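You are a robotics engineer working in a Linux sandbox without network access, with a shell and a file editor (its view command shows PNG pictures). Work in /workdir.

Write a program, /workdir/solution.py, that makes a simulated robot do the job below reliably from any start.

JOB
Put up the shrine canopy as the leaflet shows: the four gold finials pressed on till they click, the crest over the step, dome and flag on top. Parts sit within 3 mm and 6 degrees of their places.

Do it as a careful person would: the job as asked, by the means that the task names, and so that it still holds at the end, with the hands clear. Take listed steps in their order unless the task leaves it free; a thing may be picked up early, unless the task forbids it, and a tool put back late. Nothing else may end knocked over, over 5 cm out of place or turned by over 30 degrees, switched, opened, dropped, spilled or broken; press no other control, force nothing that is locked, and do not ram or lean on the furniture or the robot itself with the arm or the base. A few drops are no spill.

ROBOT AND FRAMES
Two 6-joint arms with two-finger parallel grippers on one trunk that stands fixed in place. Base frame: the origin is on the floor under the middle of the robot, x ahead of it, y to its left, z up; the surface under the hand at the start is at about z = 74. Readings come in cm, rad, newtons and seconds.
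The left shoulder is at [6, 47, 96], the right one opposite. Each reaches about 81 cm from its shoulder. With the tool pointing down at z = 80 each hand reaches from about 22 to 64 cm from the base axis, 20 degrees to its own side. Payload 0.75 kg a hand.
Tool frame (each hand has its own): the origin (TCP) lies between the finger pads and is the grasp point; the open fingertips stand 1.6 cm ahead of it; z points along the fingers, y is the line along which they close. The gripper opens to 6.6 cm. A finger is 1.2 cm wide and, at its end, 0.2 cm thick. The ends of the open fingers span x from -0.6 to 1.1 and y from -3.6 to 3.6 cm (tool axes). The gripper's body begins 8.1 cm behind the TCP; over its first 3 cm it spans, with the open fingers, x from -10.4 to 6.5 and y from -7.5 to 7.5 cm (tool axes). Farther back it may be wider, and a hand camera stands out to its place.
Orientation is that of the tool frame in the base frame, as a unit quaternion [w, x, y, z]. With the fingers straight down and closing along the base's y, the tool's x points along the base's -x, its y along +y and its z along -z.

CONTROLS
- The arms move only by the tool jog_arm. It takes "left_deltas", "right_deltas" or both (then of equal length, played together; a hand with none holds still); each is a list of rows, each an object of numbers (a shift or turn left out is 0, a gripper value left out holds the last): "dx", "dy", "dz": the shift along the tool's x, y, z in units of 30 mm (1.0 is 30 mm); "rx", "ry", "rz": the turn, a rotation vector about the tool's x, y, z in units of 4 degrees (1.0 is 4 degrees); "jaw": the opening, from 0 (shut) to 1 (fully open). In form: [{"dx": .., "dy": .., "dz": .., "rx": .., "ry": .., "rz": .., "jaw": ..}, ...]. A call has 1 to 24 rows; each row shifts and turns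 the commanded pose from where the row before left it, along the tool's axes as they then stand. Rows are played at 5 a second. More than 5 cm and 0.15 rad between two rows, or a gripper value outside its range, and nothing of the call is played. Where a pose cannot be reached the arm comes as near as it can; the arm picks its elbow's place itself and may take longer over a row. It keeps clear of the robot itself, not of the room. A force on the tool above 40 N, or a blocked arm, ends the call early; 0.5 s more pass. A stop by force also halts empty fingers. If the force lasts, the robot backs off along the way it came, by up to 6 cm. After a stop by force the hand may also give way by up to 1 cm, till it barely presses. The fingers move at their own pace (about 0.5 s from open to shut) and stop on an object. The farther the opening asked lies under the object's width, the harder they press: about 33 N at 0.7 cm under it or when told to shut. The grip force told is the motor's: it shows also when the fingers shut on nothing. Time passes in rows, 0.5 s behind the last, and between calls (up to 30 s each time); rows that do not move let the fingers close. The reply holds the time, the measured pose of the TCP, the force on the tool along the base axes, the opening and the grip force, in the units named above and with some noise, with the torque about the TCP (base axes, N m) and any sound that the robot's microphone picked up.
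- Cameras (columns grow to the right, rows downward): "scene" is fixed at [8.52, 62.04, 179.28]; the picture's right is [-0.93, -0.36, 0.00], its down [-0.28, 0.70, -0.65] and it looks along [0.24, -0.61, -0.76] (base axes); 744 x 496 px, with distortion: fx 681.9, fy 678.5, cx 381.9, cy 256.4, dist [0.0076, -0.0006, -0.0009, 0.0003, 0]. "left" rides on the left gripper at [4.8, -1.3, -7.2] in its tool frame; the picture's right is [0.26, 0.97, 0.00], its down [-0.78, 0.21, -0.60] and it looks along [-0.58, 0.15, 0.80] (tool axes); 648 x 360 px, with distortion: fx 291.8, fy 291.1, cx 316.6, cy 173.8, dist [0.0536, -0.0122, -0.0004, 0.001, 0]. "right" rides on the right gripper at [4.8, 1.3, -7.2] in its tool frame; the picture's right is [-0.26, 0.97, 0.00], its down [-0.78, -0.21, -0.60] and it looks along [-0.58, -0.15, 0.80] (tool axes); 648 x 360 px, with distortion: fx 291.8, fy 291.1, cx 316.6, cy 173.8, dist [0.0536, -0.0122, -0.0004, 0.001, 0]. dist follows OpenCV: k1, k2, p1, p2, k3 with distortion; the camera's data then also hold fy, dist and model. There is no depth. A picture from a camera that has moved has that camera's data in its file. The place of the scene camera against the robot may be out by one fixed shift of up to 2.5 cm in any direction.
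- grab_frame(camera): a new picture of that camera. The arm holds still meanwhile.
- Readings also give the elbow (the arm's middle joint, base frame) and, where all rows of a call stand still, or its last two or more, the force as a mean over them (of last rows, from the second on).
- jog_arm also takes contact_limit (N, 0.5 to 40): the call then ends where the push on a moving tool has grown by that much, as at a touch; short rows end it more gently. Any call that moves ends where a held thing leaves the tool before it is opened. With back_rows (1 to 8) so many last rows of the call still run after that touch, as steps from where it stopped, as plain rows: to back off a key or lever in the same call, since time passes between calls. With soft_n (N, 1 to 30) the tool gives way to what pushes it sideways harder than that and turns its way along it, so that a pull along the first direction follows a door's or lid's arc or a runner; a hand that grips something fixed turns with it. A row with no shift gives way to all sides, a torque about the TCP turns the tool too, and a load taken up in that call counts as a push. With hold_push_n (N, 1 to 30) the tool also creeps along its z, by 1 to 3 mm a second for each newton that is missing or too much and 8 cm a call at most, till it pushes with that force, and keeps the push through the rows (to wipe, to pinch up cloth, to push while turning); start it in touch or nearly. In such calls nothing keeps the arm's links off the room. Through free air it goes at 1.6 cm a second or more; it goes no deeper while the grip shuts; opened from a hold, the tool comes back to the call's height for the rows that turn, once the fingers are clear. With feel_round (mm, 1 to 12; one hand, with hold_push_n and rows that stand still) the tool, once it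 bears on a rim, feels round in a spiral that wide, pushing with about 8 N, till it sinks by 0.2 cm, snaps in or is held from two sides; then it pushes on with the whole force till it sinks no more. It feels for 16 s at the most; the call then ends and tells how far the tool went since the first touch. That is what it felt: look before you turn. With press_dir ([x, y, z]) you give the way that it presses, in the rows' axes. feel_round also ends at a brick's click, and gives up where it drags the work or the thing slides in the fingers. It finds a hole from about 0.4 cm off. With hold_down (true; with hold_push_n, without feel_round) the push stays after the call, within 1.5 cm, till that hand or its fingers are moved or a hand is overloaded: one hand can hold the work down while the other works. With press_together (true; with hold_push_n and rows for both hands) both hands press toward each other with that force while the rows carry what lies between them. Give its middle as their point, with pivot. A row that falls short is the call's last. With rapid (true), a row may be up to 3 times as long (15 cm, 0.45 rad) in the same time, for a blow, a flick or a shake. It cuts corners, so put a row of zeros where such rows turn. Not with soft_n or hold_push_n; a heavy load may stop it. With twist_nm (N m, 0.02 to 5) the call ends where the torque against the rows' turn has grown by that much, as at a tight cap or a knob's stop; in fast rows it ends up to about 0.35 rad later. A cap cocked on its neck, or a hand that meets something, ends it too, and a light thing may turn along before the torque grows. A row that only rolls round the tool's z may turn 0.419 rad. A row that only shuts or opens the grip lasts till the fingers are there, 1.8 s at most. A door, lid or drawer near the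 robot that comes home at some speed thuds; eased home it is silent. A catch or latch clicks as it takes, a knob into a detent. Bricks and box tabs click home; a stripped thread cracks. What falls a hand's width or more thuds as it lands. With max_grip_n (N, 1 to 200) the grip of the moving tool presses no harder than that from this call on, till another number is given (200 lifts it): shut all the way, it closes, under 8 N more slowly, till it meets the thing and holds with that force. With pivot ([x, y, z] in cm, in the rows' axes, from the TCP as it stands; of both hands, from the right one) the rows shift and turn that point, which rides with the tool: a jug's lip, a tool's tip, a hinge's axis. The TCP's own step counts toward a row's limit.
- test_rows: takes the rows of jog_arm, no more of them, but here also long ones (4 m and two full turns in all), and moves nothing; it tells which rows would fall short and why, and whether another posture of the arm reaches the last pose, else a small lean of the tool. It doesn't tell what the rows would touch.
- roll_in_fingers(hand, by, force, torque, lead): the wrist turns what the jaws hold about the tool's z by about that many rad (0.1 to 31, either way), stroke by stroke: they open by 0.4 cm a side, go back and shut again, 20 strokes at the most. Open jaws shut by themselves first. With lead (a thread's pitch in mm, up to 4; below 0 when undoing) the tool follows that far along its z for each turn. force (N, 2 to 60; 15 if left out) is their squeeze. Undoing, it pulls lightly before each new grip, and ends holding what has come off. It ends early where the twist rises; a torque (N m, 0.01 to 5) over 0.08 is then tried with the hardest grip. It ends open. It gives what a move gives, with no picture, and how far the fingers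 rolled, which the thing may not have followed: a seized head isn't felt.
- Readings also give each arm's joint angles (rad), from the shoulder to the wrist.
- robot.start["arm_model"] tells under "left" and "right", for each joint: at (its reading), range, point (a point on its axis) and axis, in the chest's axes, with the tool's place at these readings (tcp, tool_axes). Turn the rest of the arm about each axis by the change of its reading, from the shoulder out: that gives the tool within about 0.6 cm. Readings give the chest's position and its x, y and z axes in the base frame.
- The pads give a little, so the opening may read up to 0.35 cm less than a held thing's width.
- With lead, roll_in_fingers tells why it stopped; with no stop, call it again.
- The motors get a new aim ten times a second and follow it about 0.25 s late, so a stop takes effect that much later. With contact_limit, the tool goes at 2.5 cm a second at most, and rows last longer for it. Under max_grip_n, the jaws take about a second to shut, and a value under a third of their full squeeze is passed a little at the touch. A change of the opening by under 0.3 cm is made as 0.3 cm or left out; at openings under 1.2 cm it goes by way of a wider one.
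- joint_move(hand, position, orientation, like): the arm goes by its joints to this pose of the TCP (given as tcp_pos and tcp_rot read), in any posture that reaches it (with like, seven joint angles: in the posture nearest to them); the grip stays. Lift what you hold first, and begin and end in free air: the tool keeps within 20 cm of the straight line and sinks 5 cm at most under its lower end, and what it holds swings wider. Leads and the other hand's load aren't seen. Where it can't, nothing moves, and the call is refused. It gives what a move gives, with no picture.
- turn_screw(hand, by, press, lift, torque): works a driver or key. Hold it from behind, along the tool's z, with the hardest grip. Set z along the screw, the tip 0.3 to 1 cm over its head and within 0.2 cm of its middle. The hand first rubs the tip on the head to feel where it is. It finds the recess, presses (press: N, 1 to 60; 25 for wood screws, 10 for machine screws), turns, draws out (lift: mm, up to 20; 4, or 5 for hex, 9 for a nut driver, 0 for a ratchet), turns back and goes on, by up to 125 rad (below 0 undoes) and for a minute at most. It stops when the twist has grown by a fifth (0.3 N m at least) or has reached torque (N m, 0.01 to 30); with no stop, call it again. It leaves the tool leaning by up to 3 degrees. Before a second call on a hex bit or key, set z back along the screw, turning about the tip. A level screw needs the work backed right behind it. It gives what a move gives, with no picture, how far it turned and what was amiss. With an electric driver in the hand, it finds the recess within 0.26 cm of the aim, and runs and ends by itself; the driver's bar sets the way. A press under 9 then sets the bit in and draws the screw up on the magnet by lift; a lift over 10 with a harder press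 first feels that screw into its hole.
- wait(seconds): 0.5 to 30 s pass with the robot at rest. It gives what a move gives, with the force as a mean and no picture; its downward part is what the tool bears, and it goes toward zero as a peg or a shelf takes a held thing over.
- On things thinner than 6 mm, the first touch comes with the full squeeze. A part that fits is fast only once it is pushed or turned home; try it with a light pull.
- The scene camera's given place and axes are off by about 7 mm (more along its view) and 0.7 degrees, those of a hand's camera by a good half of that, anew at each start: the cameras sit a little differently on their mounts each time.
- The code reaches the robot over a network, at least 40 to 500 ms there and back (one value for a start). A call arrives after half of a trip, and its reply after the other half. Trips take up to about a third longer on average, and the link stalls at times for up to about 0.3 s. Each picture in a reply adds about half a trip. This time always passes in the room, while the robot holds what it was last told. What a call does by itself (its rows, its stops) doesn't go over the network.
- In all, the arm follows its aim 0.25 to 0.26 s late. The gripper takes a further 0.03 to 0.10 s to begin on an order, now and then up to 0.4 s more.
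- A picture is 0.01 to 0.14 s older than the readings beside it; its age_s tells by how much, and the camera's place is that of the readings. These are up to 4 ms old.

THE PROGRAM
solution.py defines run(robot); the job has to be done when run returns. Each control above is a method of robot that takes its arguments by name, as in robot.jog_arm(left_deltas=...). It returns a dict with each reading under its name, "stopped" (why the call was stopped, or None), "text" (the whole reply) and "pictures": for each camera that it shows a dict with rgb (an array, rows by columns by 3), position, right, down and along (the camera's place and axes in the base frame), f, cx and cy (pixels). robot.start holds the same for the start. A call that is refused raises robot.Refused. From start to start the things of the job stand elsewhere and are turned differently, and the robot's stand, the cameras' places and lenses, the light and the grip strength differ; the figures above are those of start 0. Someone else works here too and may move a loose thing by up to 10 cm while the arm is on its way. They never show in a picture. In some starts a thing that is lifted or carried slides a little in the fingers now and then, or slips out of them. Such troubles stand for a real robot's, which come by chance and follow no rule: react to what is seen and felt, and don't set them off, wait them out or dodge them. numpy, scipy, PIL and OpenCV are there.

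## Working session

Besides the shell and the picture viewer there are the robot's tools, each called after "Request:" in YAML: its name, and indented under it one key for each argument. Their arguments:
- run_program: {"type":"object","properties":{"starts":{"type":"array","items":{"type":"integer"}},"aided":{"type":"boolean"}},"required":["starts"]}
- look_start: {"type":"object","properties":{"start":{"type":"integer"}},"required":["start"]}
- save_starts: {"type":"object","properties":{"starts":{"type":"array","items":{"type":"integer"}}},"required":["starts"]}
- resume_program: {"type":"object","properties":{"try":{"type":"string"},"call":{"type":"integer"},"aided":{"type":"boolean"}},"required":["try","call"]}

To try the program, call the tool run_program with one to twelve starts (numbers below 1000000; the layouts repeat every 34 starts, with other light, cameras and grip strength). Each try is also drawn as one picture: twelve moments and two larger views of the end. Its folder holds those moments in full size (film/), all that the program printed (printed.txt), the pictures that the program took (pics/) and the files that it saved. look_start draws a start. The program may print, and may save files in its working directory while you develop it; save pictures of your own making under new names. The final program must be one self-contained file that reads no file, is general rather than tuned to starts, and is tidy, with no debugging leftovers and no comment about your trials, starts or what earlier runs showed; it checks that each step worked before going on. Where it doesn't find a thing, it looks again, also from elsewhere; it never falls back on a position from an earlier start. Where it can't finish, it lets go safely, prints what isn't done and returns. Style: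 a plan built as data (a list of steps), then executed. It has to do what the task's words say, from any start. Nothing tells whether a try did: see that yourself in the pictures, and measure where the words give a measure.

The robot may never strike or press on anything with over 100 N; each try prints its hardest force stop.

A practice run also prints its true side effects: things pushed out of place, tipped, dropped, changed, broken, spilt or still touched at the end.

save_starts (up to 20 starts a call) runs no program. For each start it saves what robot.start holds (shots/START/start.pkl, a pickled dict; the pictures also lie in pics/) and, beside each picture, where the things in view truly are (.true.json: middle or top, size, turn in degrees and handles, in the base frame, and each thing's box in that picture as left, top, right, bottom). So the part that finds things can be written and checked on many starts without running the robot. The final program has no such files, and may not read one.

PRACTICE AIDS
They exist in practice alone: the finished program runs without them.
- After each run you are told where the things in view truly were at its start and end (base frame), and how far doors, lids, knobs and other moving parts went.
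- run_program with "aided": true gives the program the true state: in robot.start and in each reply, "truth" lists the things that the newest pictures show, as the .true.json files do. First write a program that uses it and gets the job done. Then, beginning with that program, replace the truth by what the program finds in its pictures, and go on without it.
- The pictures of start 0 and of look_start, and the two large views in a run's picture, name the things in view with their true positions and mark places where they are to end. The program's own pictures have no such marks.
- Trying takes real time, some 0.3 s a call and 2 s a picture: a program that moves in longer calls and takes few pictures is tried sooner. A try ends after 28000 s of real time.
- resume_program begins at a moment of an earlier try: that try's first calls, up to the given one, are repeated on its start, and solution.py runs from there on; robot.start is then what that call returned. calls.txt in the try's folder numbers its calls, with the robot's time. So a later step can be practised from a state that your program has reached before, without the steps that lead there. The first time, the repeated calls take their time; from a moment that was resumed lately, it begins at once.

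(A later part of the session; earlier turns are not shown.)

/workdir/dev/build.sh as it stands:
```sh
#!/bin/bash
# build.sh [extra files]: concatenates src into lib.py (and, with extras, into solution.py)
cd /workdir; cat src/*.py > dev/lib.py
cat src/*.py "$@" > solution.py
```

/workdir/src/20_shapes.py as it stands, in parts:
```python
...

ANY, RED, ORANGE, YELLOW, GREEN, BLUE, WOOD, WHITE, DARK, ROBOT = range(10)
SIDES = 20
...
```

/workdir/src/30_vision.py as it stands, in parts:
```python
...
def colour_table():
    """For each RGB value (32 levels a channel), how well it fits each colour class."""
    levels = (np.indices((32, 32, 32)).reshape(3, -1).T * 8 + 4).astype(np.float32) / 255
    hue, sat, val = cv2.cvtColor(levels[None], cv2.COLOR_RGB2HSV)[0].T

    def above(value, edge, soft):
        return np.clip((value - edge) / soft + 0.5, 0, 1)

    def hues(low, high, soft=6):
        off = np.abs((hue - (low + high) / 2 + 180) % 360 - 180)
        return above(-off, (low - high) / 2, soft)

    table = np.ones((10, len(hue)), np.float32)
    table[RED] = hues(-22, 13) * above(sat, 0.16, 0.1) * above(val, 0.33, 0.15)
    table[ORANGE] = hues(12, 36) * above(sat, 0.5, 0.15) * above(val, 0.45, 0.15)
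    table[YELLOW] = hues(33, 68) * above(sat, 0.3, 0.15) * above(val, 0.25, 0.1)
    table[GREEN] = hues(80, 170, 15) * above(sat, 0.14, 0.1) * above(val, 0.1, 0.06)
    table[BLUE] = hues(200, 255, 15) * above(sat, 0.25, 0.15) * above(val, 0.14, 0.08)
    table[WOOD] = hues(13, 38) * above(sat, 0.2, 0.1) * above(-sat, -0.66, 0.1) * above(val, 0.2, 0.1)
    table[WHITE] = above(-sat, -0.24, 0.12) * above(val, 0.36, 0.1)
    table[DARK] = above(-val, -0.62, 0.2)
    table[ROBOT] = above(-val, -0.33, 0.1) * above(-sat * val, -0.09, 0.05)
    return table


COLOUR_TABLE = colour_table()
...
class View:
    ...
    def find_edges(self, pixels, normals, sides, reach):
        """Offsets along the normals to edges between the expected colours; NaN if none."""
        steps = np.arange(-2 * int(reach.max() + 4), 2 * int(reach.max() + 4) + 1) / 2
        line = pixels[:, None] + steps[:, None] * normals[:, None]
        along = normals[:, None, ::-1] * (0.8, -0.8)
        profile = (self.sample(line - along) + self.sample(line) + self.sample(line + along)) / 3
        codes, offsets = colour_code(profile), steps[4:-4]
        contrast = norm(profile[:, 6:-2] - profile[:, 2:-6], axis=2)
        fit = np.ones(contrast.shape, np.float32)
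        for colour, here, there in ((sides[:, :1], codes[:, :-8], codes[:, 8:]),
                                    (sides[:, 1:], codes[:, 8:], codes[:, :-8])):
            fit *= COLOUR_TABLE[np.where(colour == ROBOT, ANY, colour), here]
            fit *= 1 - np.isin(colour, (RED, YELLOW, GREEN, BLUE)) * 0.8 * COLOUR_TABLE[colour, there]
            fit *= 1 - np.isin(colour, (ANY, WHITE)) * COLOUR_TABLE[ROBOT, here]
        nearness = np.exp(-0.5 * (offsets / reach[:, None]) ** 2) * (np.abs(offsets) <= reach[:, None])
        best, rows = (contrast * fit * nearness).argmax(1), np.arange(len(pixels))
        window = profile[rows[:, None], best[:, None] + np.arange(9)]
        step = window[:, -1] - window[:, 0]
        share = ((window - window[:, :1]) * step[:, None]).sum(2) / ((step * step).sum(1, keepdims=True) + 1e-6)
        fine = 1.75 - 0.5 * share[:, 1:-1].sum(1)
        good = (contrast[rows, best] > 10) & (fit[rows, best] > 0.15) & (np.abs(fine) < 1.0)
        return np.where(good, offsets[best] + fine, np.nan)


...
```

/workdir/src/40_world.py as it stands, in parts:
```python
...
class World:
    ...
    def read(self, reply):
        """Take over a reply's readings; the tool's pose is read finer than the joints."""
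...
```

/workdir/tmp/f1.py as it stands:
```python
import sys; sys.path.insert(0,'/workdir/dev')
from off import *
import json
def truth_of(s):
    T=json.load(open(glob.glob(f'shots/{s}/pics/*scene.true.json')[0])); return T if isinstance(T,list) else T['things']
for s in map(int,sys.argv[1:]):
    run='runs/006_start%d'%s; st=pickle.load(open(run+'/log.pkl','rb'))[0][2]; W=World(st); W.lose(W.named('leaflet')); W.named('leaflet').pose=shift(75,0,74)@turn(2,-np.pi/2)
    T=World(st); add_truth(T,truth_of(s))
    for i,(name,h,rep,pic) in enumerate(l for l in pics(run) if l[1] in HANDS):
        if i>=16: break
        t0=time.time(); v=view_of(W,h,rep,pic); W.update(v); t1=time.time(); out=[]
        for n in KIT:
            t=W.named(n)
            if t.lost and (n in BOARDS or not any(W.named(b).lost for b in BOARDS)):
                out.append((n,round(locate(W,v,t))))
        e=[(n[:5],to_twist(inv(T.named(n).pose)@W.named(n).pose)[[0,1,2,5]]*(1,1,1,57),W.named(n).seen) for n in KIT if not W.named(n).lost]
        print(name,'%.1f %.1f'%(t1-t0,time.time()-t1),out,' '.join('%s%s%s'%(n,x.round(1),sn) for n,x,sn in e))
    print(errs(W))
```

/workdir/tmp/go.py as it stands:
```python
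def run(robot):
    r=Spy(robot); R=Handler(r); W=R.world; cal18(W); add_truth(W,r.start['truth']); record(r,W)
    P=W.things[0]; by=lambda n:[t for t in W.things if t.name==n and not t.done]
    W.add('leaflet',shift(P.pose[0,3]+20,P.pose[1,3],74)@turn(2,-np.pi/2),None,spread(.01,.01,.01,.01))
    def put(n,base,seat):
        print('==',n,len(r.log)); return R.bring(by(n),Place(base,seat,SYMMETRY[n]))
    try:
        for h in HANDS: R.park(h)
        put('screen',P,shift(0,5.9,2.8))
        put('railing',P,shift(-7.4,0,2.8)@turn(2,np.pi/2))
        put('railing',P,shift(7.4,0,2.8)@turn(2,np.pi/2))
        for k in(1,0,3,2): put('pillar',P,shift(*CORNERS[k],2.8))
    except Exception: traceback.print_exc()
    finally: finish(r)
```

View /workdir/tmp/m1.png

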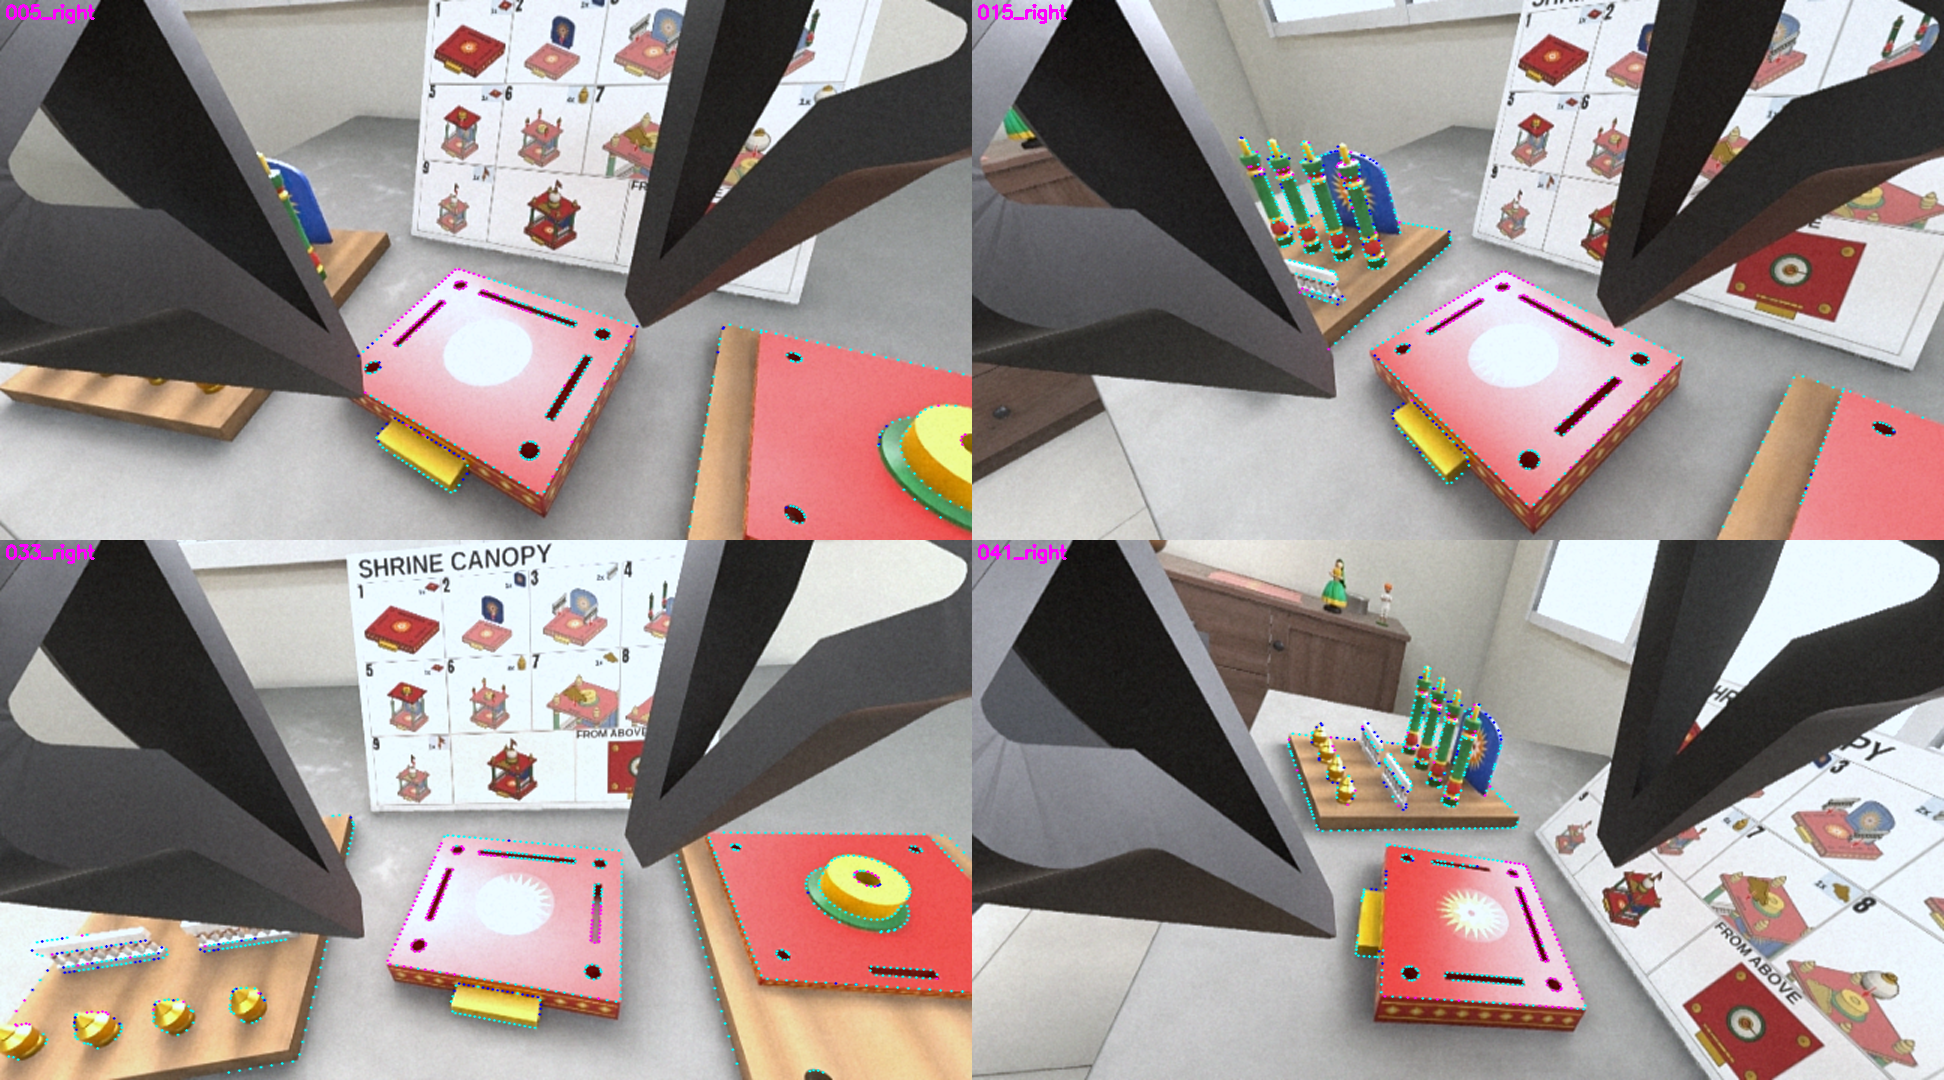

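```bash
cd /workdir; python3 - <<'EOF'
s=open('src/20_shapes.py').read()
s=s.replace('WHITE, DARK, ROBOT = range(10)','WHITE, DARK, ROBOT, GLARE = range(11)')
open('src/20_shapes.py','w').write(s)
s=open('src/30_vision.py').read()
s=s.replace('np.ones((10, len(hue)), np.float32)','np.ones((11, len(hue)), np.float32)')
s=s.replace('''    return table
''','''    table[GLARE] = above(val, 0.86, 0.1) * above(-sat, -0.45, 0.2)
    return table
''')
s=s.replace('''            fit *= COLOUR_TABLE[np.where(colour == ROBOT, ANY, colour), here]
''','''            fit *= np.maximum(COLOUR_TABLE[np.where(colour == ROBOT, ANY, colour), here],
                              0.35 * COLOUR_TABLE[GLARE, here] * (colour != DARK))
''')
open('src/30_vision.py','w').write(s)
s=open('tmp/f1.py').read()
s=s.replace("        if i>=16: break\n","").replace("        print(name,","        if any(o[1] for o in out) or i%15==14: print(name,")
open('tmp/f1.py','w').write(s)
EOF
dev/build.sh dev/spy.py tmp/go.py; export OMP_NUM_THREADS=1; (python3 tmp/f1.py 30 18 > tmp/o1.txt 2>&1 & python3 tmp/f1.py 6 21 > tmp/o2.txt 2>&1; wait); cat tmp/o1.txt tmp/o2.txt | sed 's/  */ /g' | cut -c1-330
```

```text
005_right 0.0 3.4 [('parts tray', 0), ('roof tray', 100), ('plinth', 242)] roof [-1.4 1.4 -0. 4.7](0, 0) plint[-1.6 -1.1 0. 4.2](0, 0)
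012_right 0.1 3.7 [('parts tray', 288), ('dome', 0), ('flag', 0)] parts[-2.1 -1.6 -0. 3. ](0, 0) roof [-1.6 1.1 -0. 3.1](0, 0) plint[-1.7 -0.5 -0. 2.5](272, 300)
038_right 0.1 2.3 [('dome', 0), ('flag', 0)] parts[-1.5 -1.2 -0. 2. ](68, 70) roof [-1.1 0.3 0. 1.7](27, 27) plint[-1.1 -0.7 -0. 1.4](241, 275)
146_left 0.1 1.6 [('dome', 0), ('flag', 0)] parts[-0.2 0.3 -0. 0.3](23, 27) roof [-0.1 0.4 -0. 0.2](74, 83) plint[-0.1 0.3 -0. -0.2](264, 291)
160_left 0.1 1.3 [('dome', 23), ('flag', 0)] parts[ 0.1 0.7 -0. -0.1](0, 0) roof [ 0.1 0.5 -0. -0.3](37, 39) plint[ 0. 0.6 -0. -0.6](257, 276) dome[ -0.7 -0.8 0.4 157.6](0, 0)
167_left 0.1 0.8 [('flag', 27)] parts[ 0.2 0.9 -0. -0.3](20, 20) roof [ 0.1 0.5 -0. -0.4](74, 79) plint[ 0.1 0.7 -0. -0.8](274, 286) dome[ -0.6 -0.6 0.3 155. ](0, 0) flag[-0.6 0.3 0.1 -7. ](0, 0)
[ 2.4 0.3 -0.3 -5.4 -3.8 4. ] [-0.42 0.23 -0.07] [0.1 0.1 0.1] | [-0.8 0.5 -0.3 0.7 -0.7 5.6] [ 0.09 0.13 -0.62] [ 0.2 -0.3 -0.1]
005_right 0.0 3.4 [('parts tray', 256), ('roof tray', 0), ('plinth', 259)] parts[-0.5 -2. 0. 3.4](0, 0) plint[-0.5 -0.4 0. 3.2](0, 0)
033_right 0.1 2.9 [('roof tray', 142), ('dome', 0), ('flag', 22)] parts[-0.6 -0.8 0. 1. ](43, 44) roof [-0.6 0. 0. 0.3](0, 0) plint[-0.6 -0.4 0. 0.7](278, 295) flag[ 0.7 0.2 -0.6 1.4](0, 0)
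036_right 0.1 0.8 [('dome', 33)] parts[-0.5 -0.6 0. 0.9](71, 71) roof [-0.4 0. 0. 0.1](30, 30) plint[-0.4 -0.3 0. 0.5](287, 303) dome[-0.3 0.1 -0.3 89.5](0, 0) flag[ 0.6 0.3 -0.6 1.9](17, 18)
038_right 0.1 0.0 [] parts[-0.5 -0.6 0. 0.8](24, 35) roof [-0.4 -0.1 0. 0. ](26, 28) plint[-0.5 -0.4 0. 0.5](289, 304) dome[-0.3 0. -0.3 89.5](0, 0) flag[ 0.6 0.1 -0.5 2.2](27, 32)
148_left 0.1 0.0 [] parts[-0.3 -0.5 -0. 0.5](27, 27) roof [-0.2 -0.3 0. -0.3](44, 44) plint[-0.2 -0.4 0. 0.1](299, 306) dome[-0.2 -0.3 0.1 88.7](11, 11) flag[ 0.3 0.2 -0.4 0.7](26, 31)
[-0.1 0.5 -0.4 -0.4 2.3 -2.9] [-0.28 0.32 0.31] [-0.4 -0.1 0. ] | [ 0.9 0.5 -1. -1.4 1.6 2.6] [-0.1 -0.18 -0.41] [-0.3 -0.3 -0.1]
005_right 0.0 4.0 [('parts tray', 146), ('roof tray', 0), ('plinth', 246)] parts[-0.7 0.2 0. -0.7](0, 0) plint[-0.5 0. 0. -0.1](0, 0)
033_right 0.1 3.2 [('roof tray', 196), ('dome', 52), ('flag', 0)] parts[-0.6 -0.7 -0. 0.1](48, 60) roof [-0.3 -0.2 0. 0.9](0, 0) plint[-0.5 -0.5 0. 0.9](284, 297) dome[ 41.8 -7.1 1077.6 -75.6](0, 0)
037_right 0.1 1.4 [('flag', 0)] parts[-0.6 -0.8 -0. 0.2](75, 77) roof [-0.4 -0.2 0. 1. ](26, 26) plint[-0.6 -0.5 0. 0.9](243, 269) dome[ 41.8 -7. 1077.5 -75. ](51, 55)
044_right 0.1 1.0 [('flag', 35)] parts[-0.8 -0.9 -0. 0.2](55, 58) roof [-0.5 -0.4 0. 0.9](3, 3) plint[-0.7 -0.6 0. 0.9](242, 265) dome[ 41.7 -6.9 1077.5 -75.3](14, 14) flag[-0.1 0.3 -0.7 -5.4](0, 0)
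144_left 0.1 0.0 [] parts[-0.5 -0. -0. -0.2](28, 37) roof [-0.2 0. 0. 0.5](29, 43) plint[-0.3 -0. 0. 0.4](306, 324) dome[ 42.2 -7.2 1077.5 -75.7](52, 57) flag[ 0.2 0.1 -0.3 -7.5](0, 0)
[-1.5 -0.1 0.4 3.6 -0.5 -1.2] [ 0.36 0.01 -0.66] [-0.6 -0.2 -0.2] | [-0.9 -0.2 -0.1 2.6 -0.6 0.1] [ 0.15 0.03 -0.47] [-0.1 0.2 0.2]
005_right 0.0 3.8 [('parts tray', 281), ('roof tray', 0), ('plinth', 260)] parts[ 1. 2.7 0. -2.3](0, 0) plint[ 0.9 1.7 -0. -2.2](0, 0)
023_right 0.1 2.7 [('roof tray', 129), ('dome', 39), ('flag', 0)] parts[ 1. 2.9 -0. -2. ](77, 78) roof [ 0.9 1. -0. -2. ](0, 0) plint[ 0.8 2.1 -0. -1.8](288, 309) dome[ 1.4 -0.5 0.3 11.7](0, 0)
026_right 0.1 0.9 [('flag', 36)] parts[ 1.2 2.9 -0. -2. ](9, 9) roof [ 1.1 1. -0. -2.1](18, 18) plint[ 1. 2.1 -0. -1.9](243, 244) dome[ 1.6 -0.8 0.1 11.8](38, 47) flag[ 1.7 -1. 3. -3.2](0, 0)
037_right 0.1 0.0 [] parts[ 1.4 3. -0. -1.9](61, 61) roof [ 1.3 1.1 -0. -2.1](0, 0) plint[ 1.2 2.2 -0. -1.9](299, 304) dome[ 1.8 -1. 0.1 12.3](0, 0) flag[ 1.1 -0.1 2.7 -2.5](48, 55)
146_left 0.1 0.0 [] parts[ 0.5 1.4 -0. -0.5](37, 37) roof [ 0.5 1. -0. -0.7](7, 7) plint[ 0.4 1.2 -0. -0.5](278, 323) dome[ 1.1 -0.4 0.1 13.8](48, 57) flag[ 0.7 0.2 1.1 -3.4](22, 30)
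[-0.6 0.1 -0.4 2. -1.8 1.9] [ 0.13 0.01 -0.7 ] [ 0.3 -0.3 -0.3] | [ 0.3 0.4 -0.2 -2.1 -1.3 -3.6] [-0.15 0.02 -0.15] [-0.1 -0.1 -0.1]
```

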